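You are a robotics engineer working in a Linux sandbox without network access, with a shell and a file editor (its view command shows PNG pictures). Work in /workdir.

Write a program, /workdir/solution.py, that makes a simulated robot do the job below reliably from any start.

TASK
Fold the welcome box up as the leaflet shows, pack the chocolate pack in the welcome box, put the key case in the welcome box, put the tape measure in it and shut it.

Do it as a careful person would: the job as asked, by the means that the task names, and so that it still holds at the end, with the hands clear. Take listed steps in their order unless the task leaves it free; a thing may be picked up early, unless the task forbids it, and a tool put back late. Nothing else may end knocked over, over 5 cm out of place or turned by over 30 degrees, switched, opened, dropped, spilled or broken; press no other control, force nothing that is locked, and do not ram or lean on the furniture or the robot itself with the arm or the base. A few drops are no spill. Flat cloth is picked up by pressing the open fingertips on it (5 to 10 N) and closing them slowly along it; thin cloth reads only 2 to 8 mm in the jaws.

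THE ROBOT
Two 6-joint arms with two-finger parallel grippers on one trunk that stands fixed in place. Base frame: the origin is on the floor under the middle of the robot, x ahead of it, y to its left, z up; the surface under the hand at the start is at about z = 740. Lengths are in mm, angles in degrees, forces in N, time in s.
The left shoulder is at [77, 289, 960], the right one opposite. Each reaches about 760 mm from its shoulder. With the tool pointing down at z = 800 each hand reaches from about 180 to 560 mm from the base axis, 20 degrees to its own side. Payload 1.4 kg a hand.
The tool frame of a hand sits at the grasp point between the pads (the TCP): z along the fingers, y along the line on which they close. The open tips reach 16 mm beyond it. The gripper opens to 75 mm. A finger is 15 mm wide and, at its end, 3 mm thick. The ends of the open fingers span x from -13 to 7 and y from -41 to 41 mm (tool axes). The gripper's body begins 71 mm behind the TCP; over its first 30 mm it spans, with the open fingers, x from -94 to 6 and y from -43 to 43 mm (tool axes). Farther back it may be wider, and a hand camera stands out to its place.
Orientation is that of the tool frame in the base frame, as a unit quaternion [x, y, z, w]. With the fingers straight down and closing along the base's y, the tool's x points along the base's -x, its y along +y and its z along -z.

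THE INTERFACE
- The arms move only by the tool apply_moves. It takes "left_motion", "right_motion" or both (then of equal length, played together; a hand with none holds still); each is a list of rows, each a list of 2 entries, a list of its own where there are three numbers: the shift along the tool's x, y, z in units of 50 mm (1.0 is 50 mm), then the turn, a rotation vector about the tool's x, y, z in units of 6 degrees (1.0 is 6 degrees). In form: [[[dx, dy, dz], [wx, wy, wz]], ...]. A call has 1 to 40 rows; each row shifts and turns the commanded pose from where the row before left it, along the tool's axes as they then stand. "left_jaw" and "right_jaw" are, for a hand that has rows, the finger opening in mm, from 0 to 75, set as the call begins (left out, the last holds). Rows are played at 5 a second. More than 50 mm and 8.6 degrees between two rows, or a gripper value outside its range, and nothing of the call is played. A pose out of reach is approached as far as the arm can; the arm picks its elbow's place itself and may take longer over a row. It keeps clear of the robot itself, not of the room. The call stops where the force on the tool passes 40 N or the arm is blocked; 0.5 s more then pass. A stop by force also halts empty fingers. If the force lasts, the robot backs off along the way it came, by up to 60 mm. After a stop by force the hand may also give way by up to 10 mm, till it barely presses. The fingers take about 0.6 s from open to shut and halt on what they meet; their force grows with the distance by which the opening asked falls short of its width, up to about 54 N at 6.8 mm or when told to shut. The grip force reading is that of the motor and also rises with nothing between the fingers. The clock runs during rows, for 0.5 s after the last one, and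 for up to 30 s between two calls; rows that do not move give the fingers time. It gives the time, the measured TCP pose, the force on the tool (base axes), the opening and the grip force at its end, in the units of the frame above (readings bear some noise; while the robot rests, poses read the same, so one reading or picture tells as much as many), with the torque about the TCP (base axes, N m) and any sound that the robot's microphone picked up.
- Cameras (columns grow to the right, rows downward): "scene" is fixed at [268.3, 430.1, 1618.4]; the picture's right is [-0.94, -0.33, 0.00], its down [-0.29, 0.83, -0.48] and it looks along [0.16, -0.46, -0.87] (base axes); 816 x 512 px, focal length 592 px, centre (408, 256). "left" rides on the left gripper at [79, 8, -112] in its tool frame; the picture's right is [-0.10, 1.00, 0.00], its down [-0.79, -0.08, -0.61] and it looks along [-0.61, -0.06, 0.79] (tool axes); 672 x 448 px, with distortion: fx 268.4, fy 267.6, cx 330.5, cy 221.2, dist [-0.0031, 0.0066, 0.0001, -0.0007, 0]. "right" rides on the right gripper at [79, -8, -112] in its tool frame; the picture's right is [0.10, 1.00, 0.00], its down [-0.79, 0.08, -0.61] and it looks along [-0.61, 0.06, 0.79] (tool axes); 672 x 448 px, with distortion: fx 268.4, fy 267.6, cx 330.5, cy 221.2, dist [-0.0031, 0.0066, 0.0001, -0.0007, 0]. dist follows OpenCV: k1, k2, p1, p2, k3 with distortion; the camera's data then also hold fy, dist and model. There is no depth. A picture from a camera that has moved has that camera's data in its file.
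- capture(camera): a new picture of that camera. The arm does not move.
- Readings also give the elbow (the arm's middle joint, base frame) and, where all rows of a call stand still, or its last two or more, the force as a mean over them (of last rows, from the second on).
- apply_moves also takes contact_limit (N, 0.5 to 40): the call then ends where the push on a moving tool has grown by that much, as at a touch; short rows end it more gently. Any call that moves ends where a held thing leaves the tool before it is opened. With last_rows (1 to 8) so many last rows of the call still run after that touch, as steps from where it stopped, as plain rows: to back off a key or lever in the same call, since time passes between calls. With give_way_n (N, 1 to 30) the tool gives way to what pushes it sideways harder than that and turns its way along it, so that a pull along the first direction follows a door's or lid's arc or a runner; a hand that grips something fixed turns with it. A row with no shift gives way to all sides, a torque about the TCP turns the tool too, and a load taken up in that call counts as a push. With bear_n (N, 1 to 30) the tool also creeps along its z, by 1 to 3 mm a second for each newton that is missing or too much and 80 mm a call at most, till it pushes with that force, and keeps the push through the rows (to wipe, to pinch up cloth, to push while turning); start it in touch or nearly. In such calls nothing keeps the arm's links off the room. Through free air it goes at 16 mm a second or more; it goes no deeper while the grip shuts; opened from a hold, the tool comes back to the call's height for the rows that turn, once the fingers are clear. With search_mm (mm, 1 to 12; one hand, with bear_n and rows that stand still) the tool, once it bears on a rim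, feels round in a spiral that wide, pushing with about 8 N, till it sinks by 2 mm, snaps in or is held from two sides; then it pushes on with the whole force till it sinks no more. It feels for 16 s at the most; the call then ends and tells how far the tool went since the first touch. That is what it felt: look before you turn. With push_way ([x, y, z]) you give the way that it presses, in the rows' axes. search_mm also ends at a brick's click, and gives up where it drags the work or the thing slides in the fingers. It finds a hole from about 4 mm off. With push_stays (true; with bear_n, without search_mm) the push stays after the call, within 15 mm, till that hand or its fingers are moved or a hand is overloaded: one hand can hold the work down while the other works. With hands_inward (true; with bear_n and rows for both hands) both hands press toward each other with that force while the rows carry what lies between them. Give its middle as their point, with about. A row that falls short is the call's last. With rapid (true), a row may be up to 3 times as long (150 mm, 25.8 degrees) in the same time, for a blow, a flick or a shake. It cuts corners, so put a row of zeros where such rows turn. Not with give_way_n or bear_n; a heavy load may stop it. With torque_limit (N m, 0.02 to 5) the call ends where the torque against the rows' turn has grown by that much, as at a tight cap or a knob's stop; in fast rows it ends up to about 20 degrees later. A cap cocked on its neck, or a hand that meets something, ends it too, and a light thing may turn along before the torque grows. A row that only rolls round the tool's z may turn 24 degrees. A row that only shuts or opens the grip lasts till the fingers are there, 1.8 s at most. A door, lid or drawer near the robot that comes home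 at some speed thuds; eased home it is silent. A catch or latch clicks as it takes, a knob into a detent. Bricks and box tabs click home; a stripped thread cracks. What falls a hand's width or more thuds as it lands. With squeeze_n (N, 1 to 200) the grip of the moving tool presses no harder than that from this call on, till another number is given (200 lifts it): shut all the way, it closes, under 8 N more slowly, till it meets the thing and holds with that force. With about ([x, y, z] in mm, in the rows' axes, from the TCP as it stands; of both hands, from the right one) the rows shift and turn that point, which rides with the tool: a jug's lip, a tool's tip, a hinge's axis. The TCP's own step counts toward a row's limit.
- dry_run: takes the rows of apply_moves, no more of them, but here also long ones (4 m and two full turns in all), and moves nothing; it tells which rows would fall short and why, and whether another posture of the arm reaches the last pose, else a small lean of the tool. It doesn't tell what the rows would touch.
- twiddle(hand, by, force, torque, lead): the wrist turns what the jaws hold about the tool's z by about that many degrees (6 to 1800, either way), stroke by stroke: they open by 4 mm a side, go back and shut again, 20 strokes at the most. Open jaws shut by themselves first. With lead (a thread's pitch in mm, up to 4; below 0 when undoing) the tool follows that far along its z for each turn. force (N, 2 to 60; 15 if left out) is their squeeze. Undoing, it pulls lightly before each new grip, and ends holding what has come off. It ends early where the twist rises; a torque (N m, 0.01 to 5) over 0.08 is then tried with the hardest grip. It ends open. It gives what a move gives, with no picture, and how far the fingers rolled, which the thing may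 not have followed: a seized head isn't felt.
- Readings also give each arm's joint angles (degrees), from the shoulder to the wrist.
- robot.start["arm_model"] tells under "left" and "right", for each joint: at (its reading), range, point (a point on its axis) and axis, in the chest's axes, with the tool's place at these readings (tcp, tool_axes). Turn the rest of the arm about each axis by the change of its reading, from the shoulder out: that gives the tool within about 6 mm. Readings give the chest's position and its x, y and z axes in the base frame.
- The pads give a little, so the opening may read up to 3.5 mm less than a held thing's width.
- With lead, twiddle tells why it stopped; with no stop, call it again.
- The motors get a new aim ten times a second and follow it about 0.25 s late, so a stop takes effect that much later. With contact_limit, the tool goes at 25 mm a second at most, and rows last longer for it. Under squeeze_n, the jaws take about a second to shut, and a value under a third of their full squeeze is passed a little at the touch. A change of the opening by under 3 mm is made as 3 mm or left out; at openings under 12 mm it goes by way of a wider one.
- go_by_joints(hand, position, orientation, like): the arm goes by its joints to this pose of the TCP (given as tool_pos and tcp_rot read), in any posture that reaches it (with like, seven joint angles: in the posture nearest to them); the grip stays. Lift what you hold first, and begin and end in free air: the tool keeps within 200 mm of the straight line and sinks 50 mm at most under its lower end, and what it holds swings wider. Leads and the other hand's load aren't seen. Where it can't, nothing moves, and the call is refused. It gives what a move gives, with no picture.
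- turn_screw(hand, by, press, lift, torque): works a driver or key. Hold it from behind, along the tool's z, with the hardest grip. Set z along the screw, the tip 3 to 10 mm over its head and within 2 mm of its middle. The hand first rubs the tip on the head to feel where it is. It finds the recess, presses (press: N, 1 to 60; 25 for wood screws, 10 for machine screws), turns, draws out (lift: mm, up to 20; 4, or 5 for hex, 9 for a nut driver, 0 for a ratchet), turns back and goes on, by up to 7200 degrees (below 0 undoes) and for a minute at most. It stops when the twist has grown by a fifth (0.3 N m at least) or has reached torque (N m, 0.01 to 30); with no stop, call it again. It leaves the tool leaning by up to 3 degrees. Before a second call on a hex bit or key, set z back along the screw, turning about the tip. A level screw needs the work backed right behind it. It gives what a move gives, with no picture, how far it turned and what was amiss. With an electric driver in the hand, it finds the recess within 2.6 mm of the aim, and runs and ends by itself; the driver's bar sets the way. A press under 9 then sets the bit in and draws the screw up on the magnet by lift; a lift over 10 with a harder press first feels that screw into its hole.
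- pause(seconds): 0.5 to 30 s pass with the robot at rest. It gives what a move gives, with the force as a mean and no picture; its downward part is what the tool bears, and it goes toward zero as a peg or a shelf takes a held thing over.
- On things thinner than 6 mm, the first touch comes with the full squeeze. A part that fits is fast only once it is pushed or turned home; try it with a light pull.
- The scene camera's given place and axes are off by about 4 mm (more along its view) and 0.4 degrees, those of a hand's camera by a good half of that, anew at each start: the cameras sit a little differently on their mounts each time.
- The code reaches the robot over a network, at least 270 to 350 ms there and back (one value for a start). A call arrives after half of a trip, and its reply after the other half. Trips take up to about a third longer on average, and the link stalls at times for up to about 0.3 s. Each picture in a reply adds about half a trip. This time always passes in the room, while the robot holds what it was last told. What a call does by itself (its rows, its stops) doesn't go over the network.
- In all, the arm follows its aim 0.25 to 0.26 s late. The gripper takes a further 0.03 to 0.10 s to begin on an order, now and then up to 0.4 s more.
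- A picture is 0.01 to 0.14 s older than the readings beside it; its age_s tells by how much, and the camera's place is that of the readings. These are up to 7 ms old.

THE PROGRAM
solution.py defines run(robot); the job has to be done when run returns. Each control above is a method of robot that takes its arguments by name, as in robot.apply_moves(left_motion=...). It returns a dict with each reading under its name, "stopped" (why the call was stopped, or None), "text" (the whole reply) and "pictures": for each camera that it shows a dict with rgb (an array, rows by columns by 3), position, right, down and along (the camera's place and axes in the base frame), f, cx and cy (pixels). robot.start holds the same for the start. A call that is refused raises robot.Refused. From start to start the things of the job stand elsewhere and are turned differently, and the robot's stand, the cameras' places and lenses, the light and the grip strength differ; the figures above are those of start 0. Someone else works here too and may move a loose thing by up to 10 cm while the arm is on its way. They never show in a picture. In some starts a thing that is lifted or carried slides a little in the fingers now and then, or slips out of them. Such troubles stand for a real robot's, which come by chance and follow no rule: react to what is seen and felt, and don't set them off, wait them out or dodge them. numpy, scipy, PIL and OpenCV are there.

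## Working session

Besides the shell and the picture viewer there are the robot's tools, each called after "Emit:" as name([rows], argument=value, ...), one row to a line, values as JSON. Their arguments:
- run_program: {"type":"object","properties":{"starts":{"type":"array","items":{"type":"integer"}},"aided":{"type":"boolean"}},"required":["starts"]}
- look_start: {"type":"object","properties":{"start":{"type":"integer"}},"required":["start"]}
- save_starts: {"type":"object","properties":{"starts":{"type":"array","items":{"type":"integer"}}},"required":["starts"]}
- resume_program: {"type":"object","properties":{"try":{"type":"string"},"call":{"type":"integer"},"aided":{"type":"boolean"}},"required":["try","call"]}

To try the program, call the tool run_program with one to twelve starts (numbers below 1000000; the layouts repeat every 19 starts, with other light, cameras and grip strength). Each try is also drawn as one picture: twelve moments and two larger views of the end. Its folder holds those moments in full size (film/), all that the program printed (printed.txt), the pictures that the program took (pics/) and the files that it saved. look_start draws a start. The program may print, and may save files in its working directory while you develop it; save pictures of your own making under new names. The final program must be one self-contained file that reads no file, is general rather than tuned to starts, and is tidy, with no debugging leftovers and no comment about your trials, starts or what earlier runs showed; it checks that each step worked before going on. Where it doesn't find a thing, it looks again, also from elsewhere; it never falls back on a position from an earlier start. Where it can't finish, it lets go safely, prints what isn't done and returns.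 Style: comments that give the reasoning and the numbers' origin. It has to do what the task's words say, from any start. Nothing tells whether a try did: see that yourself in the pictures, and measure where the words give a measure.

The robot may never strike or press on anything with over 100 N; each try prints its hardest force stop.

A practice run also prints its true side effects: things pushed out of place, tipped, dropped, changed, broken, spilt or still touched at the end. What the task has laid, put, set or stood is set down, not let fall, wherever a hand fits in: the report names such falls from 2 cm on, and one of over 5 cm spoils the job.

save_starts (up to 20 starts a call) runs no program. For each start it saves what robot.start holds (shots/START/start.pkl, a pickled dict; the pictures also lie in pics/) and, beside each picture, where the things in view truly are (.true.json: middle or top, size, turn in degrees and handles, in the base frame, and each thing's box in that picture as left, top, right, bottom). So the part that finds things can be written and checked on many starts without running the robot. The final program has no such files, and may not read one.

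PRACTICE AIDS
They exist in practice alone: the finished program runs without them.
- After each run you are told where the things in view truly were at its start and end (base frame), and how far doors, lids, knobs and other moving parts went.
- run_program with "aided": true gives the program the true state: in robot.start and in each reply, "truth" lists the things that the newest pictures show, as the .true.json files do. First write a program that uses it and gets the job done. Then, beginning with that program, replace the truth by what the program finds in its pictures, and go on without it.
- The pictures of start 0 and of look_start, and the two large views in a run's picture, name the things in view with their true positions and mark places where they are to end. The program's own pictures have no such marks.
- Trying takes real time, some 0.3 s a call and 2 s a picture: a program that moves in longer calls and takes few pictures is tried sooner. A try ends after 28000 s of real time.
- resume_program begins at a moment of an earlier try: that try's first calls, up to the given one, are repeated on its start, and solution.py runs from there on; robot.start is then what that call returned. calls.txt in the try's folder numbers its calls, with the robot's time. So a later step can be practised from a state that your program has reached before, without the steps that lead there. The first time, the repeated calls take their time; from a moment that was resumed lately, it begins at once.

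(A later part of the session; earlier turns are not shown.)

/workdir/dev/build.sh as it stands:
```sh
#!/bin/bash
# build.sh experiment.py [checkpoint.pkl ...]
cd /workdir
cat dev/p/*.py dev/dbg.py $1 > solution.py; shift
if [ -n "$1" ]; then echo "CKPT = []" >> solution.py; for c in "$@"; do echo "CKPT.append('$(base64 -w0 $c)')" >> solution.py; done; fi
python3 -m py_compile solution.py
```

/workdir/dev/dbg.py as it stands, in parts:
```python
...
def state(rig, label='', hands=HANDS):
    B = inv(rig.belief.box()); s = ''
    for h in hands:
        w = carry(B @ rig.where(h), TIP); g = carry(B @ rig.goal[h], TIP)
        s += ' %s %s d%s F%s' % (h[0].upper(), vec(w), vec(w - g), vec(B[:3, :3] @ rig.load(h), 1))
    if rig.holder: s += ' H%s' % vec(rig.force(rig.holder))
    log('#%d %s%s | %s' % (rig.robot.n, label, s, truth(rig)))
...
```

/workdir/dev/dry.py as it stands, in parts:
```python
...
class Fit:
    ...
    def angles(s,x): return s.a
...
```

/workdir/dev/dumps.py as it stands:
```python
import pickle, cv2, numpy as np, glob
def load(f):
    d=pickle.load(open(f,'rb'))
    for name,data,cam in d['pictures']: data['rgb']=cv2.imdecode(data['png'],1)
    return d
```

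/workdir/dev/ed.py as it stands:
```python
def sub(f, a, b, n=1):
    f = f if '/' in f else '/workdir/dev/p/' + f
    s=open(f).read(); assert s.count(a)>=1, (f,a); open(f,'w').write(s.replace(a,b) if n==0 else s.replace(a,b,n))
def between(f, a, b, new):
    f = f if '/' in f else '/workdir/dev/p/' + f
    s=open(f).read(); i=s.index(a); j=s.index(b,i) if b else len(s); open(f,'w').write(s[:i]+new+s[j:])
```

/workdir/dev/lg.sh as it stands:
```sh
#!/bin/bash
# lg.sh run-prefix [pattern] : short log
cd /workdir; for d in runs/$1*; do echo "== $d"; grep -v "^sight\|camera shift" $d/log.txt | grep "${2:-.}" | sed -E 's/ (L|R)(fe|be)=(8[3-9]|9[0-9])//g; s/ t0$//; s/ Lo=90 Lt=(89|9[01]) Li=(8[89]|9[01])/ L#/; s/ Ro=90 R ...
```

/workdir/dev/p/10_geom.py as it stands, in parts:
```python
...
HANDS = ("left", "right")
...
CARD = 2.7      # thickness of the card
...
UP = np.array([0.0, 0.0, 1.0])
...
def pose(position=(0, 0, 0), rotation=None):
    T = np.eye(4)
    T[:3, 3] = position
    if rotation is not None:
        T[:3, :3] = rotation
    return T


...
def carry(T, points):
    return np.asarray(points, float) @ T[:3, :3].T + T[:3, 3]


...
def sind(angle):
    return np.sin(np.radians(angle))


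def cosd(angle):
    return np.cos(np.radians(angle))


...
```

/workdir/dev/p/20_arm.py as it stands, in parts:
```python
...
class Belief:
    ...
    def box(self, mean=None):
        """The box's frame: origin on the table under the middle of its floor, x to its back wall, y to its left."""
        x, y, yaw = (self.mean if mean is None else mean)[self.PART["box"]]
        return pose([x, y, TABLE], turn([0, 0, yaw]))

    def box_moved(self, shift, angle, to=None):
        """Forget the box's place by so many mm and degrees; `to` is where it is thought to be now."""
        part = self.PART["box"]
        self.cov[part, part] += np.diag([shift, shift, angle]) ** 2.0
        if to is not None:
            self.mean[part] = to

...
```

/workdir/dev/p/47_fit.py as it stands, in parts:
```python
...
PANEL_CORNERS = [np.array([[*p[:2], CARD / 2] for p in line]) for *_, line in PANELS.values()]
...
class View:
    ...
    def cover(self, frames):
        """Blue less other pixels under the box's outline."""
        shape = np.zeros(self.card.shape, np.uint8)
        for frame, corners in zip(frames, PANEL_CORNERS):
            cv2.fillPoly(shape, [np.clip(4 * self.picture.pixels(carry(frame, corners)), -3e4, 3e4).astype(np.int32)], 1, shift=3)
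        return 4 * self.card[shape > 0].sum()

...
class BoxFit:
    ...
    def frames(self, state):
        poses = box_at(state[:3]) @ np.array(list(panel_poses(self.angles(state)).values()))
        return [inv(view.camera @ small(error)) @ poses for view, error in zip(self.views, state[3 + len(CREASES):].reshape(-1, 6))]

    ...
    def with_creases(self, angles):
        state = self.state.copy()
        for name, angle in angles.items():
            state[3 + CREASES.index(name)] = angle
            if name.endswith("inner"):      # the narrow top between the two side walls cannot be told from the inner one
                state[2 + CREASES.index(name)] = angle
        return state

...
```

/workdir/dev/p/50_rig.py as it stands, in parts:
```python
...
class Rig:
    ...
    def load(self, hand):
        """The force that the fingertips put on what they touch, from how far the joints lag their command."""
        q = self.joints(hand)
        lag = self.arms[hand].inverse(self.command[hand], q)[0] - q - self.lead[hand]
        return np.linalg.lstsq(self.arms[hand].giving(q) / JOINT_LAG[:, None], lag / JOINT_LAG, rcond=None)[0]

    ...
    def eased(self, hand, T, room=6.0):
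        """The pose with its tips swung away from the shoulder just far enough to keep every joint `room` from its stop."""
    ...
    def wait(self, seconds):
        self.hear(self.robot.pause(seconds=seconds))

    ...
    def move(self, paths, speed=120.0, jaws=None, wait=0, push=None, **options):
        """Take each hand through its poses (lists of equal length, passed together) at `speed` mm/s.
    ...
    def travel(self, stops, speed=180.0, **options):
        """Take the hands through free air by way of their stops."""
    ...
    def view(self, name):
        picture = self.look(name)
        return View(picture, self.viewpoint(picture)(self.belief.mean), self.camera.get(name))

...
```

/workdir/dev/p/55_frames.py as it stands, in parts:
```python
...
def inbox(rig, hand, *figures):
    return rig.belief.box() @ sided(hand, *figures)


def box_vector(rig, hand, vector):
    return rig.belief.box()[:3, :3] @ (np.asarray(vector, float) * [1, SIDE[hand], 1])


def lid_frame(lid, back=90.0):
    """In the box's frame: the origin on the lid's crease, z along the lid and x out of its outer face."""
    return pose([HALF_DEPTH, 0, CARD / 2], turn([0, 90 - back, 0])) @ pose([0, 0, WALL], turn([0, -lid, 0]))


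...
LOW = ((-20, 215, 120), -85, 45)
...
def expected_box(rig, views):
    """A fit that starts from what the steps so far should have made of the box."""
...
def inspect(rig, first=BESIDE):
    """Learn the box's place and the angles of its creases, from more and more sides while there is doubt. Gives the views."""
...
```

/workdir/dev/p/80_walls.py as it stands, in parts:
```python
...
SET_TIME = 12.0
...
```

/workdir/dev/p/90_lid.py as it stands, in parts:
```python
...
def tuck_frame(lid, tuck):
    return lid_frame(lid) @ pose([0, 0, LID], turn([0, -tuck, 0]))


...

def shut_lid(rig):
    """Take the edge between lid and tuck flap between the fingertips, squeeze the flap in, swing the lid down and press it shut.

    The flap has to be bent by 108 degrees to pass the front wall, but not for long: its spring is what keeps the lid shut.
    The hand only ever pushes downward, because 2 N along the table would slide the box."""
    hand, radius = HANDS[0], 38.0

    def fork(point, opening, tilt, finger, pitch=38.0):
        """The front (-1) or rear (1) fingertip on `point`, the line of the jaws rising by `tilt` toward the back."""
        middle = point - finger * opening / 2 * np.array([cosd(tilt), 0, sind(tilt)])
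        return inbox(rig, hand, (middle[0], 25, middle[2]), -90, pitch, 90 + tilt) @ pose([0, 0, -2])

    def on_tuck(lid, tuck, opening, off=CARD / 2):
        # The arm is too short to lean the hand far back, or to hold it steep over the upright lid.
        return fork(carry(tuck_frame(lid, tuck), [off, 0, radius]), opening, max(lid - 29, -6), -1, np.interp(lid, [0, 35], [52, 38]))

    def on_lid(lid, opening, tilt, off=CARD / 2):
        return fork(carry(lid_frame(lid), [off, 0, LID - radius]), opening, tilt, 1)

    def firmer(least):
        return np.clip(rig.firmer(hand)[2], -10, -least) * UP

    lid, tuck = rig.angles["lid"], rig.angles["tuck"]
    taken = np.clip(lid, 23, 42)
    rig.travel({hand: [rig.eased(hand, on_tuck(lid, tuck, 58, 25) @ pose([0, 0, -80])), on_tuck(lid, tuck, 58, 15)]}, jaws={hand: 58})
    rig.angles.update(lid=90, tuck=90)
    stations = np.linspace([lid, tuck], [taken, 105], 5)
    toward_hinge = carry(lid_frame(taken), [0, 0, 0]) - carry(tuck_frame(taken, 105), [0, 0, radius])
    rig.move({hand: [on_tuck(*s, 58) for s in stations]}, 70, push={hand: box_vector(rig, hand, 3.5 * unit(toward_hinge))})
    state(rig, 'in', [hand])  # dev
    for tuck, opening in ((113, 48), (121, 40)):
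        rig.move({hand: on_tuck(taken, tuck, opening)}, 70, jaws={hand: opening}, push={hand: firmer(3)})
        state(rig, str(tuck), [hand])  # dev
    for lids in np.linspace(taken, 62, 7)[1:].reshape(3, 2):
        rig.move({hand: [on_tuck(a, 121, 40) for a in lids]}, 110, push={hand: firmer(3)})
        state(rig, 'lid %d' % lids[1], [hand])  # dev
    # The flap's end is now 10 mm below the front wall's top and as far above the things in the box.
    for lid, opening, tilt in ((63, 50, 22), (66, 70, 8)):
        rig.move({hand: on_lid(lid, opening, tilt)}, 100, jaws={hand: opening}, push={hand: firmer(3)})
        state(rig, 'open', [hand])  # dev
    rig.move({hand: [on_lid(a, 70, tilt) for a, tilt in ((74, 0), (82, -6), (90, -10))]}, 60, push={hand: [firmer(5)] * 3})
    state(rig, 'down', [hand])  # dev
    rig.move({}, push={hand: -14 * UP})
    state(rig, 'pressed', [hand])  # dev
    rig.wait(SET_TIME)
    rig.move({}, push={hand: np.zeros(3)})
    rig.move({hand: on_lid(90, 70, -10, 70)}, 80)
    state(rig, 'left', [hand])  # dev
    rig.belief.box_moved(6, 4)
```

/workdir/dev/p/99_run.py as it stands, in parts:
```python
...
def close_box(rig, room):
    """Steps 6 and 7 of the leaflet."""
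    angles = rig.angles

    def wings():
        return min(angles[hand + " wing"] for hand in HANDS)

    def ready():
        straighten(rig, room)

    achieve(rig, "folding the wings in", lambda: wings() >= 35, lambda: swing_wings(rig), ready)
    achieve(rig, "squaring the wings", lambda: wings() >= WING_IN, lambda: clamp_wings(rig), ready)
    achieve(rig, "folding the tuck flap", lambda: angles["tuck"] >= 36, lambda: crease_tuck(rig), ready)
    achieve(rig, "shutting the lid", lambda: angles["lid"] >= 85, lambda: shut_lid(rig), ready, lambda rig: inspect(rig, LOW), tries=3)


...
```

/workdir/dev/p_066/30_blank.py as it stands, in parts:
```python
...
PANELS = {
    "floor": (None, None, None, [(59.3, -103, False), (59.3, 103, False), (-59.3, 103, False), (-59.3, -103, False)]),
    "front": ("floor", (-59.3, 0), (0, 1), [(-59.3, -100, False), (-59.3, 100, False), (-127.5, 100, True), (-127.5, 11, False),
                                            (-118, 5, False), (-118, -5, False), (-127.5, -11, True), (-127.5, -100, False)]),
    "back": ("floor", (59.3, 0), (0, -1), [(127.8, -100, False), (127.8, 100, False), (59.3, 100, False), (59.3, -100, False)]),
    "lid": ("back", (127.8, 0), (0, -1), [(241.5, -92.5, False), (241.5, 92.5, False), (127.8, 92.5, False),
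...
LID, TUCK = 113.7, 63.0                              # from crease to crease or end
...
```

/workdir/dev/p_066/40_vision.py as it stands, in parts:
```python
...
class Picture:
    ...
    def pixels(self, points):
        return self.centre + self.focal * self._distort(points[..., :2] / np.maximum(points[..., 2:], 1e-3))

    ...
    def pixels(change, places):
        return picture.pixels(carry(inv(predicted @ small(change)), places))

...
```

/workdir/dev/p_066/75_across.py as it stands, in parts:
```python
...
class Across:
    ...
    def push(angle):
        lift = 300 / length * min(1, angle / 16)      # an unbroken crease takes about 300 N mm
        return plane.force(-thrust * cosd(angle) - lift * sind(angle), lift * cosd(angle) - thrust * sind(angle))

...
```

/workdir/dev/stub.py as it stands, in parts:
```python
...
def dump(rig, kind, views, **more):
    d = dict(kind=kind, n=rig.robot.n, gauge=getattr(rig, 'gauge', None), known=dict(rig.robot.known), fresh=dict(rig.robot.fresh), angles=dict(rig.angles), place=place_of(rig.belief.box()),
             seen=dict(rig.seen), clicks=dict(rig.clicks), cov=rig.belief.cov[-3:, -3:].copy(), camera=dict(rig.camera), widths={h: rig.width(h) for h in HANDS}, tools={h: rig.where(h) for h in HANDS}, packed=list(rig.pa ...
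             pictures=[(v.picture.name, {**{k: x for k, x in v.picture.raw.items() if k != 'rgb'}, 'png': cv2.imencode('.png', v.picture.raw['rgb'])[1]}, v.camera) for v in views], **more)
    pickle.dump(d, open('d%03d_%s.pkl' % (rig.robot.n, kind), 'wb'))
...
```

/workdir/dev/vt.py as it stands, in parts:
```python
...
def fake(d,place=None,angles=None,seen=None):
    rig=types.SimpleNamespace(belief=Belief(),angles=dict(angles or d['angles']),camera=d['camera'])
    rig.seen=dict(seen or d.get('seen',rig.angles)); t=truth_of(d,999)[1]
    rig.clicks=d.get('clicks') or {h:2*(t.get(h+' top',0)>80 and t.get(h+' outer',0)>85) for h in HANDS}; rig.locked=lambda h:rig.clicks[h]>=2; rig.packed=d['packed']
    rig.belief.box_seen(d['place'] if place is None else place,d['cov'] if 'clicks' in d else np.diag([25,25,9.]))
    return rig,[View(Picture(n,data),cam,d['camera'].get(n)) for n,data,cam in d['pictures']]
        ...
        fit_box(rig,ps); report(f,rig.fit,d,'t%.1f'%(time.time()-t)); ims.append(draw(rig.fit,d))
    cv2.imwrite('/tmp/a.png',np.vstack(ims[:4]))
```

```bash
cd /workdir; cat > /tmp/new.py <<'EOF'
import sys; sys.path.insert(0,'dev')
from ed import *
between('90_lid.py','def shut_lid(rig):',None,'''def shut_lid(rig):
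    """Take the edge between lid and tuck flap between the fingertips, squeeze the flap in, swing the lid down and press it shut.

    The flap has to be bent by 108 degrees to pass the front wall, but not for long: its spring is what keeps the lid shut.
    The hand pushes mostly downward, because 2 N along the table would slide the box."""
    hand, radius = HANDS[0], 40.0

    def fork(point, opening, tilt, finger):
        """The low corner of the front (-1) or rear (1) fingertip on `point`, the line of the jaws rising by `tilt` toward the back."""
        middle = point - finger * opening / 2 * np.array([cosd(tilt), 0, sind(tilt)])
        return inbox(rig, hand, (middle[0], 20, middle[2]), -90, 42, 90 + tilt) @ pose([-6, 0, 0])

    def on_tuck(lid, tuck, opening, tilt, off=CARD / 2):
        return fork(carry(tuck_frame(lid, tuck), [off, 0, radius]), opening, tilt, -1)

    def on_lid(lid, opening, tilt, off=CARD / 2):
        return fork(carry(lid_frame(lid), [off, 0, LID - radius]), opening, tilt, 1)

    def squeezed(lid, tuck, opening):
        return on_tuck(lid, tuck, opening, lid + tuck / 2 - 88)

    def firmer(least):
        back, _, up = rig.firmer(hand) @ rig.belief.box()[:3, :3]
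        return box_vector(rig, hand, (np.clip(back, 0, 2.5), 0, np.clip(up, -10, -least)))

    # At first only the front fingertip pushes. It slides freely, so it has to follow the angles at which the two creases'
    # springs balance its push. Each has about 4 N mm a degree.
    lid, tuck = rig.angles["lid"], rig.angles["tuck"]
    tucks, tilts = np.linspace(tuck, 90, 6), np.linspace(12, 0, 6)
    lids = np.minimum(lid + 1.1 * (tucks - tuck) * (1 + LID * cosd(tucks) / radius), 50)
    pushes = [box_vector(rig, hand, -4 * (t - tuck) / radius * tuck_frame(a, t)[:3, 0]) for a, t in zip(lids, tucks)]
    rig.travel({hand: [rig.eased(hand, on_tuck(lid, tuck, 60, 12, 30) @ pose([0, 0, -70])), on_tuck(lid, tuck, 60, 12, 20)]}, jaws={hand: 60})
    rig.angles.update(lid=90, tuck=90)
    rig.move({hand: [on_tuck(a, t, 60, tilt) for a, t, tilt in zip(lids, tucks, tilts)]}, 70, push={hand: pushes})
    state(rig, 'in', [hand])  # dev
    taken = lids[-1] + 4
    for tuck, opening in ((104, 50), (118, 41)):
        rig.move({hand: squeezed(taken, tuck, opening)}, 90, jaws={hand: opening}, push={hand: firmer(3.5)})
        state(rig, str(tuck), [hand])  # dev
    for lids in np.linspace(taken, 66, 7)[1:].reshape(3, 2):
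        rig.move({hand: [squeezed(a, 118, 41) for a in lids]}, 110, push={hand: firmer(3.5)})
        state(rig, 'lid %d' % lids[1], [hand])  # dev
    # The flap's end is now 15 mm below the front wall's top.
    for lid, opening, tilt in ((68, 52, 25), (70, 70, 8)):
        rig.move({hand: on_lid(lid, opening, tilt)}, 100, jaws={hand: opening}, push={hand: firmer(3)[2] * UP})
        state(rig, 'open', [hand])  # dev
    dump(rig, 'flap', [rig.view('right'), rig.view('left'), rig.view('scene')])  # dev
    rig.move({hand: [on_lid(a, 70, tilt) for a, tilt in ((76, 0), (83, -6), (90, -10))]}, 60, push={hand: [firmer(5)[2] * UP] * 3})
    state(rig, 'down', [hand])  # dev
    rig.move({}, push={hand: -14 * UP})
    state(rig, 'pressed', [hand])  # dev
    rig.wait(SET_TIME)
    rig.move({}, push={hand: np.zeros(3)})
    rig.move({hand: on_lid(90, 70, -10, 70)}, 80)
    state(rig, 'left', [hand])  # dev
    rig.belief.box_moved(6, 4)
''')
sub('99_run.py','lambda: shut_lid(rig), ready, lambda rig: inspect(rig, LOW), tries=3)','lambda: shut_lid(rig), ready, lambda rig: inspect(rig, LOW), tries=1)')
EOF
python3 /tmp/new.py; dev/build.sh dev/stub.py; python3 dev/dry.py 0 4 7 -c=shut_lid 2>&1 | tail -12; sed -n 1,60p dev/dry.py
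```

```text
    step()
    ~~~~^^
  File "/workdir/solution.py", line 2261, in <lambda>
    achieve(rig, "shutting the lid", lambda: angles["lid"] >= 85, lambda: shut_lid(rig), ready, lambda rig: inspect(rig, LOW), tries=1)
                                                                          ~~~~~~~~^^^^^
  File "/workdir/solution.py", line 2126, in shut_lid
    dump(rig, 'flap', [rig.view('right'), rig.view('left'), rig.view('scene')])  # dev
    ~~~~^^^^^^^^^^^^^^^^^^^^^^^^^^^^^^^^^^^^^^^^^^^^^^^^^^^^^^^^^^^^^^^^^^^^^^^
  File "/workdir/solution.py", line 2356, in dump
    pictures=[(v.picture.name, {**{k: x for k, x in v.picture.raw.items() if k != 'rgb'}, 'png': cv2.imencode('.png', v.picture.raw['rgb'])[1]}, v.camera) for v in views], **more)
               ^^^^^^^^^
AttributeError: 'NoneType' object has no attribute 'picture'
"""Run the job against a perfect fake robot: checks reach, code errors and (with -c) the clearance of free moves."""
import sys, os, pickle, json, glob, numpy as np, traceback
sys.path.insert(0,'/workdir/dev'); os.chdir('/tmp')
G={}; exec(compile(open('/workdir/solution.py').read(),'/workdir/solution.py','exec'),G)
import clear
Rig=G['Rig']; CHECK=[a[3:].split(',') for a in sys.argv if a.startswith('-c=')]
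class R:
    class Refused(Exception): pass
low={}; hits={}
def caller():
    f=[f for f in traceback.extract_stack() if f.filename.endswith('solution.py') and f.name not in ('move','travel','_aim','hold_down','let_up','settle','carry_level')][-1]
    return f.name,f.lineno
gaps={}
def balls(arm,h,q):
    T,p,ax=arm.forward(q); c=lambda *x:G['carry'](T,x); out=[]
    for a,b,r in ((p[2],p[3],45),(p[3],p[4],42),(p[4],p[5],42),(p[5],c(-44,0,-110),42),(c(-70,0,-85),c(-20,0,-85),45),(c(-20,0,-60),c(0,0,8),15),(c(0,0,-135),c(88,0,-122),18)):
        out+=[[*(a+t*(b-a)),r] for t in np.linspace(0,1,int(np.linalg.norm(b-a)/15)+2)]
    return np.array(out)
def arms_gap(rig,q):
    a,b=(balls(rig.arms[h],h,q[h]) for h in G['HANDS'])
    return (np.linalg.norm(a[:,None,:3]-b[:,:3],axis=2)-a[:,None,3]-b[:,3]).min()
def send(self,rows,jaws,holding=False,**options):
    self.robot.n+=1; self.reply=dict(self.reply)
    for h in jaws: self.reply[h+'_grip_width']=jaws[h] if jaws[h] else (49.5 if 'squeeze_n' in options else 2.0)
    if CHECK and caller()[0] in CHECK[0]:
        B=self.belief.box()
        for h in rows:
            if np.linalg.norm(self.push[h])>0: continue
            for T in rows[h][::2]+rows[h][-1:]:
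                w=self.reply[h+'_grip_width']
                for (a,b),d in clear.clearance(h,G['inv'](B)@T,self.angles,0 if w<3 else round(w),8,B).items():
                    if a!='joints': k=hits.setdefault((*caller(),h[0]),{}); k[a,b]=min(d,k.get((a,b),99))
        n=max(len(r) for r in rows.values())
        for i in list(range(0,n,3))+[n-1]:
            P={h:G['inv'](B)@(rows[h][i] if h in rows else self.command[h]) for h in G['HANDS']}
            if np.linalg.norm(P['left'][:3,3]-P['right'][:3,3])<330:
                d=clear.hand_gap(P['left'],P['right'],self.reply['left_grip_width'],self.reply['right_grip_width'],B)
                if d<50: k=hits.setdefault((*caller(),'-'),{}); k['hands','gap']=min(d,k.get(('hands','gap'),99))
    if '-gap' in sys.argv:
        n=max(len(r) for r in rows.values()); q={h:self.joints(h) for h in G['HANDS']}
        for i in range(n):
            P={h:(rows[h][i] if h in rows else self.command[h]) for h in G['HANDS']}
            for h in q: q[h]=self.arms[h].inverse(P[h],q[h])[0]
            d=arms_gap(self,q)
            if d<gaps.get(caller(),(90,))[0]: gaps[caller()]=(d,P,dict(q))
    for h in rows:
        T=self.arms[h].forward(self.wanted[h])[0]
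        self.reply[h+'_tool_pos']=T[:3,3]; self.reply[h+'_tcp_rot']=G['Rotation'].from_matrix(T[:3,:3]).as_quat()
        q=np.zeros(7); q[G['JOINTS']]=self.wanted[h]; self.reply[h+'_joint angles']=q
        self.command[h]=rows[h][-1]
    if caller()[0]=='lock_side': self.clicks[self.rolling]+=1
Rig._play=send; Rig.wait=lambda s,t:None; Rig.take_over=Rig.rest
row=Rig._aim
def _row(self,hand,q):
    a=self.arms[hand]; c=q+self.lead[hand]+a.giving(q)@self.push[hand]; m=np.minimum(c-a.limits[:,0],a.limits[:,1]-c)
    if m.min()<2.5: k=(*caller(),hand[0],int(m.argmin())); low[k]=min(round(float(m.min()),1),low.get(k,9))
    return row(self,hand,q)
Rig._aim=_row; Rig.view=lambda s,c:None; Rig.firmer=lambda s,h:s.push[h]
for k in ('snap','state','mark','gauge','inspected','log'): G[k]=lambda *a,**k:None
class Fit:
```

```bash
cd /workdir; sed -i "s/    dump(rig, 'flap', .*# dev/    peek(rig, 'flap')  # dev/" dev/p/90_lid.py; cat >> dev/stub.py <<'EOF'
def peek(rig, kind): dump(rig, kind, [rig.view('right'), rig.view('left'), rig.view('scene')])
EOF
sed -i "s/for k in ('snap','state',/for k in ('peek','snap','state',/" dev/dry.py; dev/build.sh dev/stub.py; python3 dev/dry.py 0 4 7 -c=shut_lid 2>&1 | tail -22 | cut -c1-220
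```

```text
0
  aside chocolate pack [ 398. -338.  -22.] [ 396.  -448.     6.2]
  aside key case [ 340.  260. -136.] [308.  360.  -16.4]
  aside tape measure [578. 116.  88.] [508.  296.  -30.5]
4
  aside tape measure [ 587.  266. -149.] [508.  352.  -23.4]
7
  aside chocolate pack [ 352. -375.  -70.] [ 340.  -444.     2.8]
  aside tape measure [ 477.  241. -164.] [508.  296.  -30.5]
tight joints: {}
('shut_lid', 2111, 'l') tip/tuck=0 finger/tuck=0
('shut_lid', 2132, 'l') finger/lid=0 finger/Lwing=7 tip/lid=0
```

```bash
cd /workdir; sed -n '2111p;2132p' solution.py | cut -c1-170; cat > /tmp/t.py <<'EOF'
import sys; sys.path.insert(0,'/workdir/dev')
EOF
grep -n "def clearance" -A28 dev/clear.py | head -60
```

```text
    rig.travel({hand: [rig.eased(hand, on_tuck(lid, tuck, 60, 12, 30) @ pose([0, 0, -70])), on_tuck(lid, tuck, 60, 12, 20)]}, jaws={hand: 60})
    rig.move({}, push={hand: np.zeros(3)})
44:def clearance(hand,T,angles,opening=0,limit=12,box=None):
45-    """T: tool pose in the box's frame. Gives {(part,panel): mm} below limit."""
46-    if (hand,opening) not in _H: _H[hand,opening]=hand_points(hand,opening)
47-    out={}; poses=panel_poses(angles)
48-    parts,q,room=arm_points(hand,T,box)
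49-    if room<6: out['joints',str(np.round(q))]=room
50-    for part,w in {**{k:carry(T,v) for k,v in _H[hand,opening].items()},**parts}.items():
51-        if w[:,2].min()<limit and part!='tip': out[part,'table']=round(w[:,2].min())
52-        for name,P in poses.items():
53-            if name=='floor' and part=='tip': continue
54-            l=carry(inv(P),w); h=abs(l[:,2]-CARD/2); near=h<limit+2
55-            if not near.any(): continue
56-            d=np.hypot(np.maximum(h[near]-CARD/2,0),_poly_dist(l[near,:2],PANELS[name][3])).min()
57-            if d<limit: out[part,name]=round(d)
58-    return out
59-def show(label,c,skip=()):
60-    print(label,' '.join('%s/%s=%d'%(a,b.replace('left ','L').replace('right ','R'),d) for (a,b),d in c.items() if (a,b) not in skip and a not in skip))
61-def hand_gap(Tl,Tr,ol=0,orr=0,box=None):
62-    from scipy.spatial import cKDTree
63-    a,b=[np.vstack([carry(T,np.vstack(list(hand_points(h,o).values())))]+list(arm_points(h,T,box)[0].values())) for h,T,o in (('left',Tl,ol),('right',Tr,orr))]
64-    return round(cKDTree(a).query(b)[0].min())
```

```bash
cd /workdir; sed -n 60,100p dev/dry.py | cut -c1-200; sed -n 1,43p dev/clear.py | cut -c1-200
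```

```text
class Fit:
    share=1; cov=np.eye(3)
    def __init__(s,rig,views): s.state=rig.belief.mean[-3:].copy(); s.a=dict(rig.angles); s.n=len(views)
    def follow(s): return s.n>=(6 if '-all' in sys.argv else 2)
    def search(s,e): s.share=0.65
    def angles(s,x): return s.a
G['expected_box']=lambda rig,views:(Fit(rig,views),None)
rake=G['rake']
def _rake(rig,name,place,to): rake(rig,name,place,to); rig.items[name]=np.r_[to,place[2]]; print('  raked',name,place,to)
G['rake']=_rake
aside=G['set_aside']
def _aside(rig,name,room):
    p=rig.items[name]; aside(rig,name,room); h='left' if p[1]>rig.belief.box()[1,3] else 'right'; T=rig.goal[h]
    rig.items[name]=np.r_[G['carry'](T,G['TIP'])[:2],np.degrees(np.arctan2(-T[0,1],T[1,1]))]; print('  aside',name,p,rig.items[name])
G['set_aside']=_aside
def back(rig): 
    e=sys.exc_info()[1]; print('  SNAG',e,[(f.name,f.lineno) for f in traceback.extract_tb(e.__traceback__) if f.name not in('move','achieve','<lambda>')]); raise G['GiveUp']()
G['back_off']=back; G['print']=lambda *a:None
for n in [int(a) for a in sys.argv[1:] if a[0]!='-']:
    R.start=pickle.load(open('/workdir/shots/%d/start.pkl'%n,'rb')); seen={}
    for f in sorted(glob.glob('/workdir/shots/%d/pics/*.true.json'%n)):
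        for t in json.load(open(f))['things']: seen.setdefault(t['name'],t)
    def survey(rig):
        b=seen['welcome box']; rig.belief.mean[-3:]=[*b['centre'][:2],b['yaw']+90]; rig.move(dict(G['PARK']))
    G['survey']=survey
    def note(rig,view,least):
        for k in G['ITEMS']:
            if k not in rig.packed: rig.items.setdefault(k,np.array([*seen[k]['centre'][:2],seen[k]['yaw']]))
        note.n+=1
        return set(G['ITEMS']) if least!=0.62 or '-all' not in sys.argv or note.n%14==0 else set()
    note.n=0; G['note_items']=note; G['shows_inside']=lambda *a:1; G['known']=lambda *a:None
    print(n)
    try: G['job'](Rig(G['Counting'](R())))
    except (G['GiveUp'],G['Snag']) as e: print('  GIVEUP',e,[(f.name,f.lineno) for f in traceback.extract_tb(e.__traceback__)][2:])
print('tight joints:',low)
for k,v in hits.items(): clear.show(k,v)

if gaps:
    top=sorted(gaps.items(),key=lambda k:k[1][0])[:24]; print([(k,round(v[0])) for k,v in top]); pickle.dump(top,open('/tmp/gaps.pkl','wb'))
"""Offline clearance between a hand and the box's panels."""
import numpy as np, glob, pickle, cv2
_g={}
exec("".join(open(f).read() for f in sorted(glob.glob("/workdir/dev/p/[1-5]*.py"))),_g); globals().update(_g)
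def _box(x0,x1,y0,y1,z0,z1,s=5):
    g=np.stack(np.meshgrid(*[np.linspace(a,b,max(2,int((b-a)/s)+1)) for a,b in ((x0,x1),(y0,y1),(z0,z1))],indexing='ij'),-1)
    m=np.ones(g.shape[:3],bool); m[1:-1,1:-1,1:-1]=False
    return g[m]
def _cyl(c,axis,r,h):
    axis=unit(axis); a=unit(np.cross(axis,[0.3,0.5,0.7])); b=np.cross(axis,a)
    return np.array([np.array(c)+axis*t+rr*(a*cosd(k)+b*sind(k)) for t in np.linspace(-h/2,h/2,int(h/7)+2) for k in range(0,360,12) for rr in ((r,r*.66,r*.33) if abs(t)==h/2 else (r,))])
def hand_points(hand,opening=0):
    P={'tip':[],'finger':[]}
    for d in np.arange(0,80,3.):
        th=np.interp(d,[0,26,62,80],[3,7.8,23,25]); x0=-6-d*0.727
        for s in (1,-1):
            pts=[[x,s*(opening/2+y),15.3-d] for x in np.linspace(x0,5,int((5-x0)/4)+2) for y in (0,th)]+[[x,s*(opening/2+y),15.3-d] for x in (x0,5) for y in np.linspace(0,th,int(th/4)+2)]
            P['tip' if d<14 else 'finger']+=pts
    w=max(43,opening/2+25)
    P['plate']=_box(-94,6,-w,w,-101,-65)
    P['motor']=_cyl([-44,0,-150],[0,0,1],34,100)
    c=np.array([90,8*SIDE[hand],-124.])
    P['camera']=c+_box(-14,14,-14,14,-14,14)
    P['stalk']=np.vstack([_cyl((c+[-20,0,-140])/2*[1,0,1]+[0,c[1],0],c*[1,0,1]-[-20,0,-140],6,100)])
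    return {k:np.array(v,float) for k,v in P.items()}
def _poly_dist(p,line):
    a=np.array([l[:2] for l in line],float); b=np.roll(a,-1,0); e=b-a
    t=np.clip(((p[:,None]-a)*e).sum(2)/(e*e).sum(1),0,1)
    d=np.linalg.norm(p[:,None]-a-t[...,None]*e,axis=2).min(1)
    cross=((a[:,1]>p[:,None,1])!=(b[:,1]>p[:,None,1]))&(p[:,None,0]<a[:,0]+(p[:,None,1]-a[:,1])*e[:,0]/(e[:,1]+1e-12))
    return np.where(cross.sum(1)%2==1,0,d)
_H={}
_st=pickle.load(open('/workdir/shots/2/start.pkl','rb'))
ARMS={h:Arm(_st['arm_model'][h],pose(_st['chest position'])) for h in HANDS}
BOX=pose([400,0,TABLE])
def arm_points(hand,T,box=None):
    box=BOX if box is None else box; a=ARMS[hand]; W=box@T
    q=np.array([np.degrees(np.arctan2(W[1,3]-300*SIDE[hand],W[0,3]-60))*-1*0+a.zero[0],*a.zero[1:]])
    for t in (0.25,0.5,0.75,1): q,room=a.inverse(between(a.tool,W,t),q)
    F,p,ax=a.forward(q); B=inv(box)
    c=p[5]+ax[5]*((p[4]-p[5])@ax[5]); out=unit(p[4]-c)
    P={'j5':_cyl(c+72*out,out,31,66),'j4':_cyl(p[3],ax[3],34,70),'fore':_cyl((p[2]+p[3])/2,p[3]-p[2],27,np.linalg.norm(p[3]-p[2]))}
    return {k:carry(B,v) for k,v in P.items()},q,room
```

```bash
cd /workdir; sed "s/if a!='joints': k=hits/if d==0 and caller()[1]==2111: print(a,b,np.round(G['carry'](G['inv'](B)@T,G['TIP'])),self.angles['lid'],self.angles['tuck'])\n                    if a!='joints': k=hits/" dev/dry.py > /tmp/dry2.py; python3 /tmp/dry2.py 0 4 7 -c=shut_lid 2>&1 | tail -12 | cut -c1-200
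```

```text
4
  aside tape measure [ 587.  266. -149.] [508.  352.  -23.4]
tip tuck [ 78.  16. 231.] -2 46
finger tuck [ 78.  16. 231.] -2 46
7
  aside chocolate pack [ 352. -375.  -70.] [ 340.  -444.     2.8]
  aside tape measure [ 477.  241. -164.] [508.  296.  -30.5]
tip tuck [ 78.  16. 231.] -2 46
finger tuck [ 78.  16. 231.] -2 46
tight joints: {}
('shut_lid', 2111, 'l') tip/tuck=0 finger/tuck=0
('shut_lid', 2132, 'l') finger/lid=0 finger/Lwing=7 tip/lid=0
```

```bash
cd /workdir; dev/build.sh dev/stub.py runs/074_start0/ck_452.pkl runs/074_start0/ck_476.pkl
```

```text
(no output)
```

Emit:
resume_program(try="074_start0", call=452, aided=true)

```text
start 0: the program ran to its end; ended at 1083 s after 46 calls; force stops 0; side effects: none; picture: runs/076_start0/film.png
truly, at the start (base frame, mm): welcome box middle [377.0, -37.0, 741.0], turned -113.0 degrees; chocolate pack middle [398.0, -338.0, 748.0], turned -22.0 degrees; welcome box inside top [381.0, -38.0, 743.0], turned -113.0 degrees; key case middle [340.0, 260.0, 748.0], turned -136.0 degrees; tape measure middle [578.0, 116.0, 748.0], turned 88.0 degrees; welcome box right outer wall middle [324.0, -164.0, 741.0], turned to -0.0 degrees (shut 90.0, open 0.0); welcome box right front ear middle [243.0, -117.0, 741.0], turned to -0.0 degrees (shut 90.0, open 0.0); welcome box right wall top middle [309.0, -199.0, 741.0], turned to 0.0 degrees (shut 90.0, open 0.0); welcome box right inner wall middle [294.0, -233.0, 741.0], turned to 0.0 degrees (shut 90.0, open 0.0); welcome box left front ear middle [341.0, 116.0, 741.0], turned to -0.0 degrees (shut 90.0, open 0.0); welcome box right back ear middle [413.0, -189.0, 741.0], turned to 0.0 degrees (shut 90.0, open 0.0);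 welcome box front wall middle [291.0, 0.0, 741.0], turned to 0.0 degrees (shut 90.0, open 0.0); welcome box back wall middle [464.0, -73.0, 741.0], turned to -0.0 degrees (shut 90.0, open 0.0); welcome box left outer wall middle [431.0, 90.0, 741.0], turned to -0.0 degrees (shut 90.0, open 0.0); welcome box left wall top middle [445.0, 125.0, 741.0], turned to 0.0 degrees (shut 90.0, open 0.0); welcome box left inner wall middle [460.0, 160.0, 741.0], turned to 0.0 degrees (shut 90.0, open 0.0)
truly, at the end (base frame, mm): welcome box middle [427.0, 5.0, 741.0], turned -94.0 degrees; welcome box right wall top middle [421.0, -95.0, 810.0], turned to 91.3 degrees (shut 90.0, open 0.0); welcome box left wall top middle [433.0, 105.0, 811.0], turned to 90.3 degrees (shut 90.0, open 0.0); welcome box right outer wall middle [421.0, -98.0, 776.0], turned to 89.6 degrees (shut 90.0, open 0.0); welcome box left outer wall middle [434.0, 108.0, 776.0], turned to 89.6 degrees (shut 90.0, open 0.0); welcome box right lid wing middle [423.0, -85.0, 783.0], turned to 94.0 degrees (shut 90.0, open 0.0); welcome box right inner wall middle [421.0, -91.0, 776.0], turned to 88.1 degrees (shut 90.0, open 0.0); welcome box left lid wing middle [434.0, 95.0, 783.0], turned to 93.8 degrees (shut 90.0, open 0.0); welcome box left inner wall middle [433.0, 101.0, 776.0], turned to 89.1 degrees (shut 90.0, open 0.0); welcome box lid middle [427.0, 5.0, 808.0], turned to 91.2 degrees (shut 90.0, open 0.0); welcome box front wall middle [368.0, 9.0, 776.0], turned to 89.3 degrees (shut 90.0, open 0.0); welcome box tuck flap middle [371.0, 8.0, 775.0], turned to 88.4 degrees (shut 90.0, open 0.0); welcome box back wall middle [485.0, 1.0, 776.0], turned to 91.1 degrees (shut 90.0, open 0.0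)
truly, parts that move: welcome box right outer wall turns from 90 (shut) to 0 (open) degrees: -0 at the start, -0 to 89.6 on the way, 89.6 at the end; welcome box right front ear turns from 90 (shut) to 0 (open) degrees: -0 at the start, -0 to 89.5 on the way, 89.5 at the end; welcome box right wall top turns from 90 (shut) to 0 (open) degrees: 0 at the start, 0 to 91.4 on the way, 91.3 at the end; welcome box right inner wall turns from 90 (shut) to 0 (open) degrees: 0 at the start, 0 to 88.1 on the way, 88.1 at the end; welcome box left front ear turns from 90 (shut) to 0 (open) degrees: -0 at the start, -0 to 89.5 on the way, 89.5 at the end; welcome box right back ear turns from 90 (shut) to 0 (open) degrees: 0 at the start, 0 to 89.5 on the way, 89.5 at the end; welcome box front wall turns from 90 (shut) to 0 (open) degrees: 0 at the start, 0 to 89.8 on the way, 89.3 at the end; welcome box back wall turns from 90 (shut) to 0 (open) degrees: -0 at the start, -0 to 91.1 on the way, 91.1 at the end
```

```bash
cd /workdir; dev/lg.sh 076 . 190
```

```text
== runs/076_start0
>> squaring the wings
#455 in L (39,75,134) d(-2,-6,1) F(-0.2,-0.7,0.6) R (38,-76,135) d(-2,5,2) F(0.5,1.5,-0.2) | lid=-3 tuck=-1 L# Lw=111 R# Rw=110 box 427,3 y-3
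#456 120 L (39,73,133) d(0,3,0) F(0.6,-2.8,-1.9) R (41,-72,134) d(2,-2,1) F(0.7,3.2,-2.0) | lid=-1 tuck=-1 L# Lw=118 R# Rw=118 box 428,3 y-2
#457 134 L (40,56,135) d(-2,-4,2) F(0.1,-1.1,0.5) R (41,-59,133) d(0,2,0) F(-0.0,1.6,0.0) | lid=1 tuck=-1 L# Lw=137 R# Rw=134 box 428,4 y-2
#458 146 L (44,54,135) d(-1,-1,2) F(0.1,-1.3,-0.6) R (44,-53,133) d(0,1,0) F(0.2,1.3,0.1) | tuck=-1 L# Lw=149 R# Rw=146 box 427,4 y-3
#459 156 L (46,53,135) d(0,2,2) F(0.9,-3.1,-1.7) R (47,-53,134) d(0,-2,1) F(0.8,2.7,-1.4) | lid=2 tuck=-1 L# Lw=159 R# Rw=156 box 426,5 y-3
#460 clamped L (39,52,134) d(0,1,3) F(0.9,-3.2,-2.3) R (40,-52,132) d(1,-2,1) F(0.8,3.0,-2.1) | lid=8 tuck=1 L# Lw=158 R# Rw=157 box 426,5 y-3
#466 seen 2v q0.95 err (-0.8,0.7,-0.0)  | F=90 lid=3 tuck=1 L# Lw=94 R# Rw=94 box 427,4 y-3
>> folding the tuck flap
#469 pinch 2.2 2.5 L (53,59,212) d(1,-1,-4) F(-0.4,0.7,1.6) R (-61,-52,50) d(-1,0,-1) F(0.0,-0.7,1.1) | F=90 B=90 lid=1 tuck=1 Lt=90 Li=89 Lw=94 R# Rw=94 box 426,4 y-3
#470 creased L (73,61,184) d(-1,1,2) F(3.5,-1.6,-0.8) R (-60,-52,50) d(-1,0,-1) F(-0.3,-1.4,2.0) | F=90 B=86 lid=-14 tuck=95 Lt=90 Li=89 Lw=94 R# Rw=94 box 427,4 y-4
#477 seen 2v q0.96 err (0.0,0.0,-0.6)  | tuck=56 L# Lw=94 R# Rw=94 box 427,4 y-3
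>> shutting the lid
#479 in L (-11,16,141) d(1,1,-1) F(1.9,-0.1,-2.8) | F=90 B=91 lid=29 tuck=99 L# Lw=94 Rt=91 Rw=94 box 427,4 y-3
#480 104 L (-13,16,133) d(1,0,2) F(1.7,-0.4,-4.5) | F=90 B=91 lid=35 tuck=108 L# Lw=94 Rt=91 Rw=94 box 427,4 y-3
#481 118 L (-14,17,127) d(-2,1,-1) F(3.1,-1.2,-6.0) | F=90 B=91 lid=40 tuck=119 L# Lw=94 Rt=91 Rw=94 box 426,4 y-3
#482 lid 49 L (-22,18,113) d(-3,2,-3) F(3.1,-0.7,-5.8) | F=90 B=91 lid=49 tuck=121 L# Lw=94 Rt=91 Rw=94 box 427,4 y-3
#483 lid 57 L (-29,17,100) d(-4,2,-4) F(1.2,1.4,-3.0) | F=90 B=91 lid=59 tuck=120 L# Lw=94 Rt=91 Rw=94 box 427,4 y-3
#484 lid 66 L (-35,17,82) d(-6,2,-10) F(0.4,2.2,-3.0) | F=90 B=91 lid=72 tuck=118 L# Lw=94 Rt=91 Rw=94 box 427,4 y-3
#485 open L (-37,17,87) d(-3,2,-5) F(-2.7,2.8,1.7) | F=89 B=91 lid=69 tuck=104 L# Lw=94 Rt=91 Rw=94 box 427,5 y-4
#486 open L (-45,19,91) d(-1,3,-4) F(-0.8,0.5,-0.9) | F=89 B=91 lid=70 tuck=104 L# Lw=94 Rt=91 Rw=94 box 427,5 y-4
#490 down L (-45,18,77) d(4,3,-5) F(-1.1,1.2,-1.5) | F=89 B=91 lid=91 tuck=88 Lo=90 Lt=90 Lw=94 Ro=90 Rt=91 Rw=94 box 427,5 y-4
#491 pressed L (-46,20,74) d(2,5,-7) F(-0.6,0.8,-10.1) | F=89 B=91 lid=91 tuck=88 Lo=90 Lt=90 Lw=94 Ro=90 Rt=91 Rw=94 box 427,5 y-4
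#494 left L (-47,16,150) d(2,0,-0) F(-0.1,-0.1,0.2) | F=89 B=91 lid=91 tuck=88 Lo=90 Lt=90 Lw=94 Ro=90 Rt=91 Rw=94 box 427,5 y-4
#497 seen 2v q0.98 err (1.1,-0.2,0.3)  | F=89 B=91 lid=91 tuck=88 L# Lw=94 R# box 427,5 y-4
end F=89 B=91 lid=91 tuck=88 L# Lw=94 R# box 427,5 y-4 t0 t 1083.3
```

View /workdir/runs/076_start0/film.png

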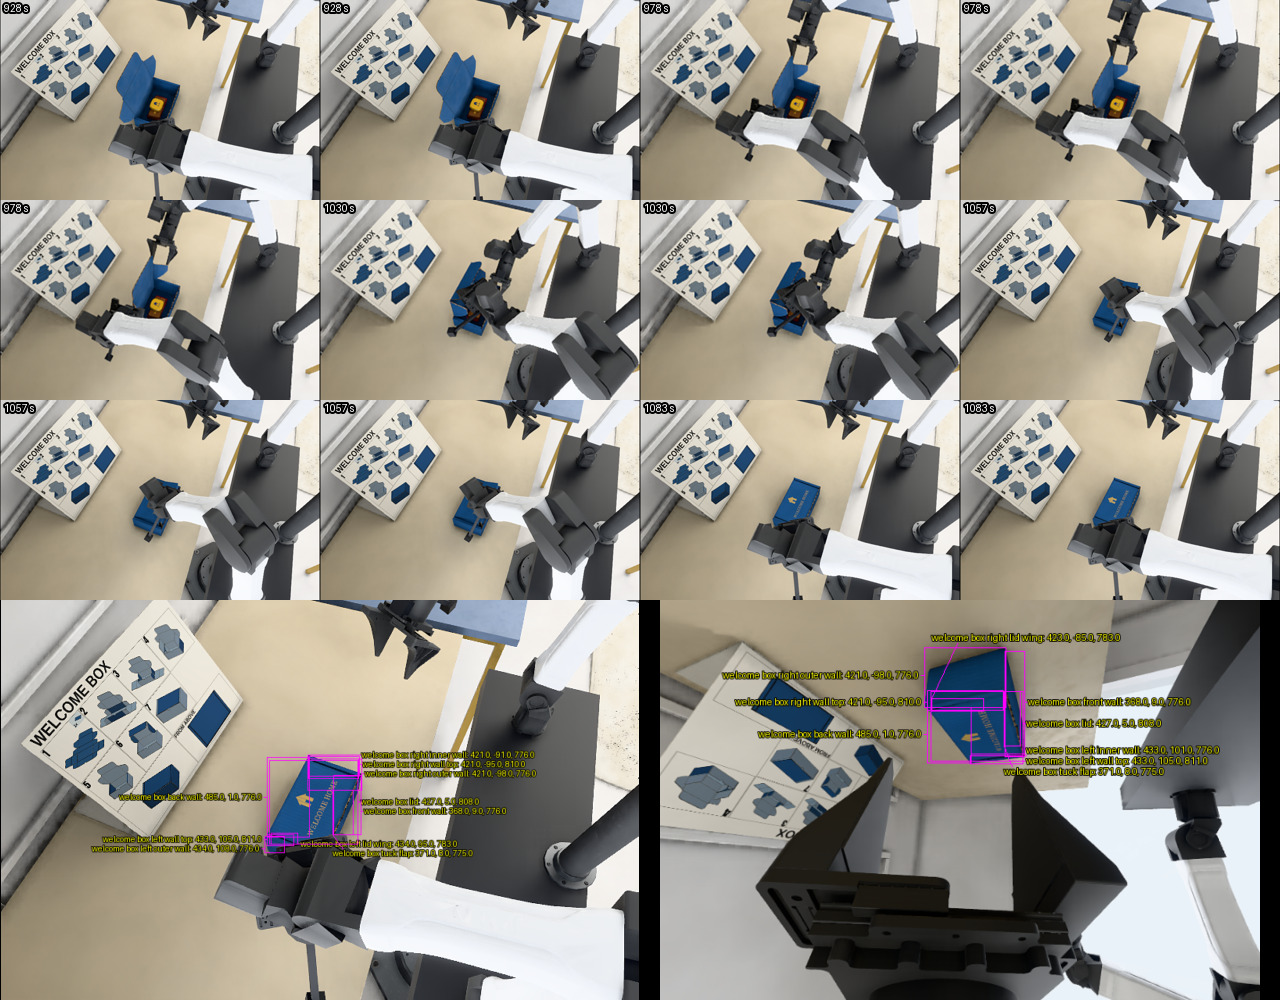

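```bash
cd /workdir; cat > /tmp/t.py <<'EOF'
import sys; sys.path.insert(0,'/workdir/dev'); sys.argv=['x']
from vt import *
f=glob.glob('/workdir/runs/076_start0/d*_flap.pkl')[0]; d=load(f)
rig,views=fake(d)
fit,_=expected_box(rig,views)
ims=[]
for v,(n,data,_) in zip(views,d['pictures']):
    im=data['rgb'][...,::-1].copy()
    for tuck,c in ((104,(0,255,0)),(62,(0,0,255))):
        st=fit.with_creases({'lid':70,'tuck':tuck}); F=fit.frames(st)[views.index(v)]; i=list(PANELS).index('tuck')
        cv2.polylines(im,[v.picture.pixels(carry(F[i],PANEL_CORNERS[i])).astype(np.int32)],True,c,1)
        print(n,tuck,v.cover(F))
    ims.append(im[:448,:672] if n!='scene' else im[50:498,100:772])
cv2.imwrite('/tmp/a.png',np.hstack(ims))
EOF
python3 /tmp/t.py
```

```text
right 104 8515.541
right 62 7315.542
left 104 43396.664
left 62 40079.39
scene 104 -2446.7427
scene 62 -4046.833
```

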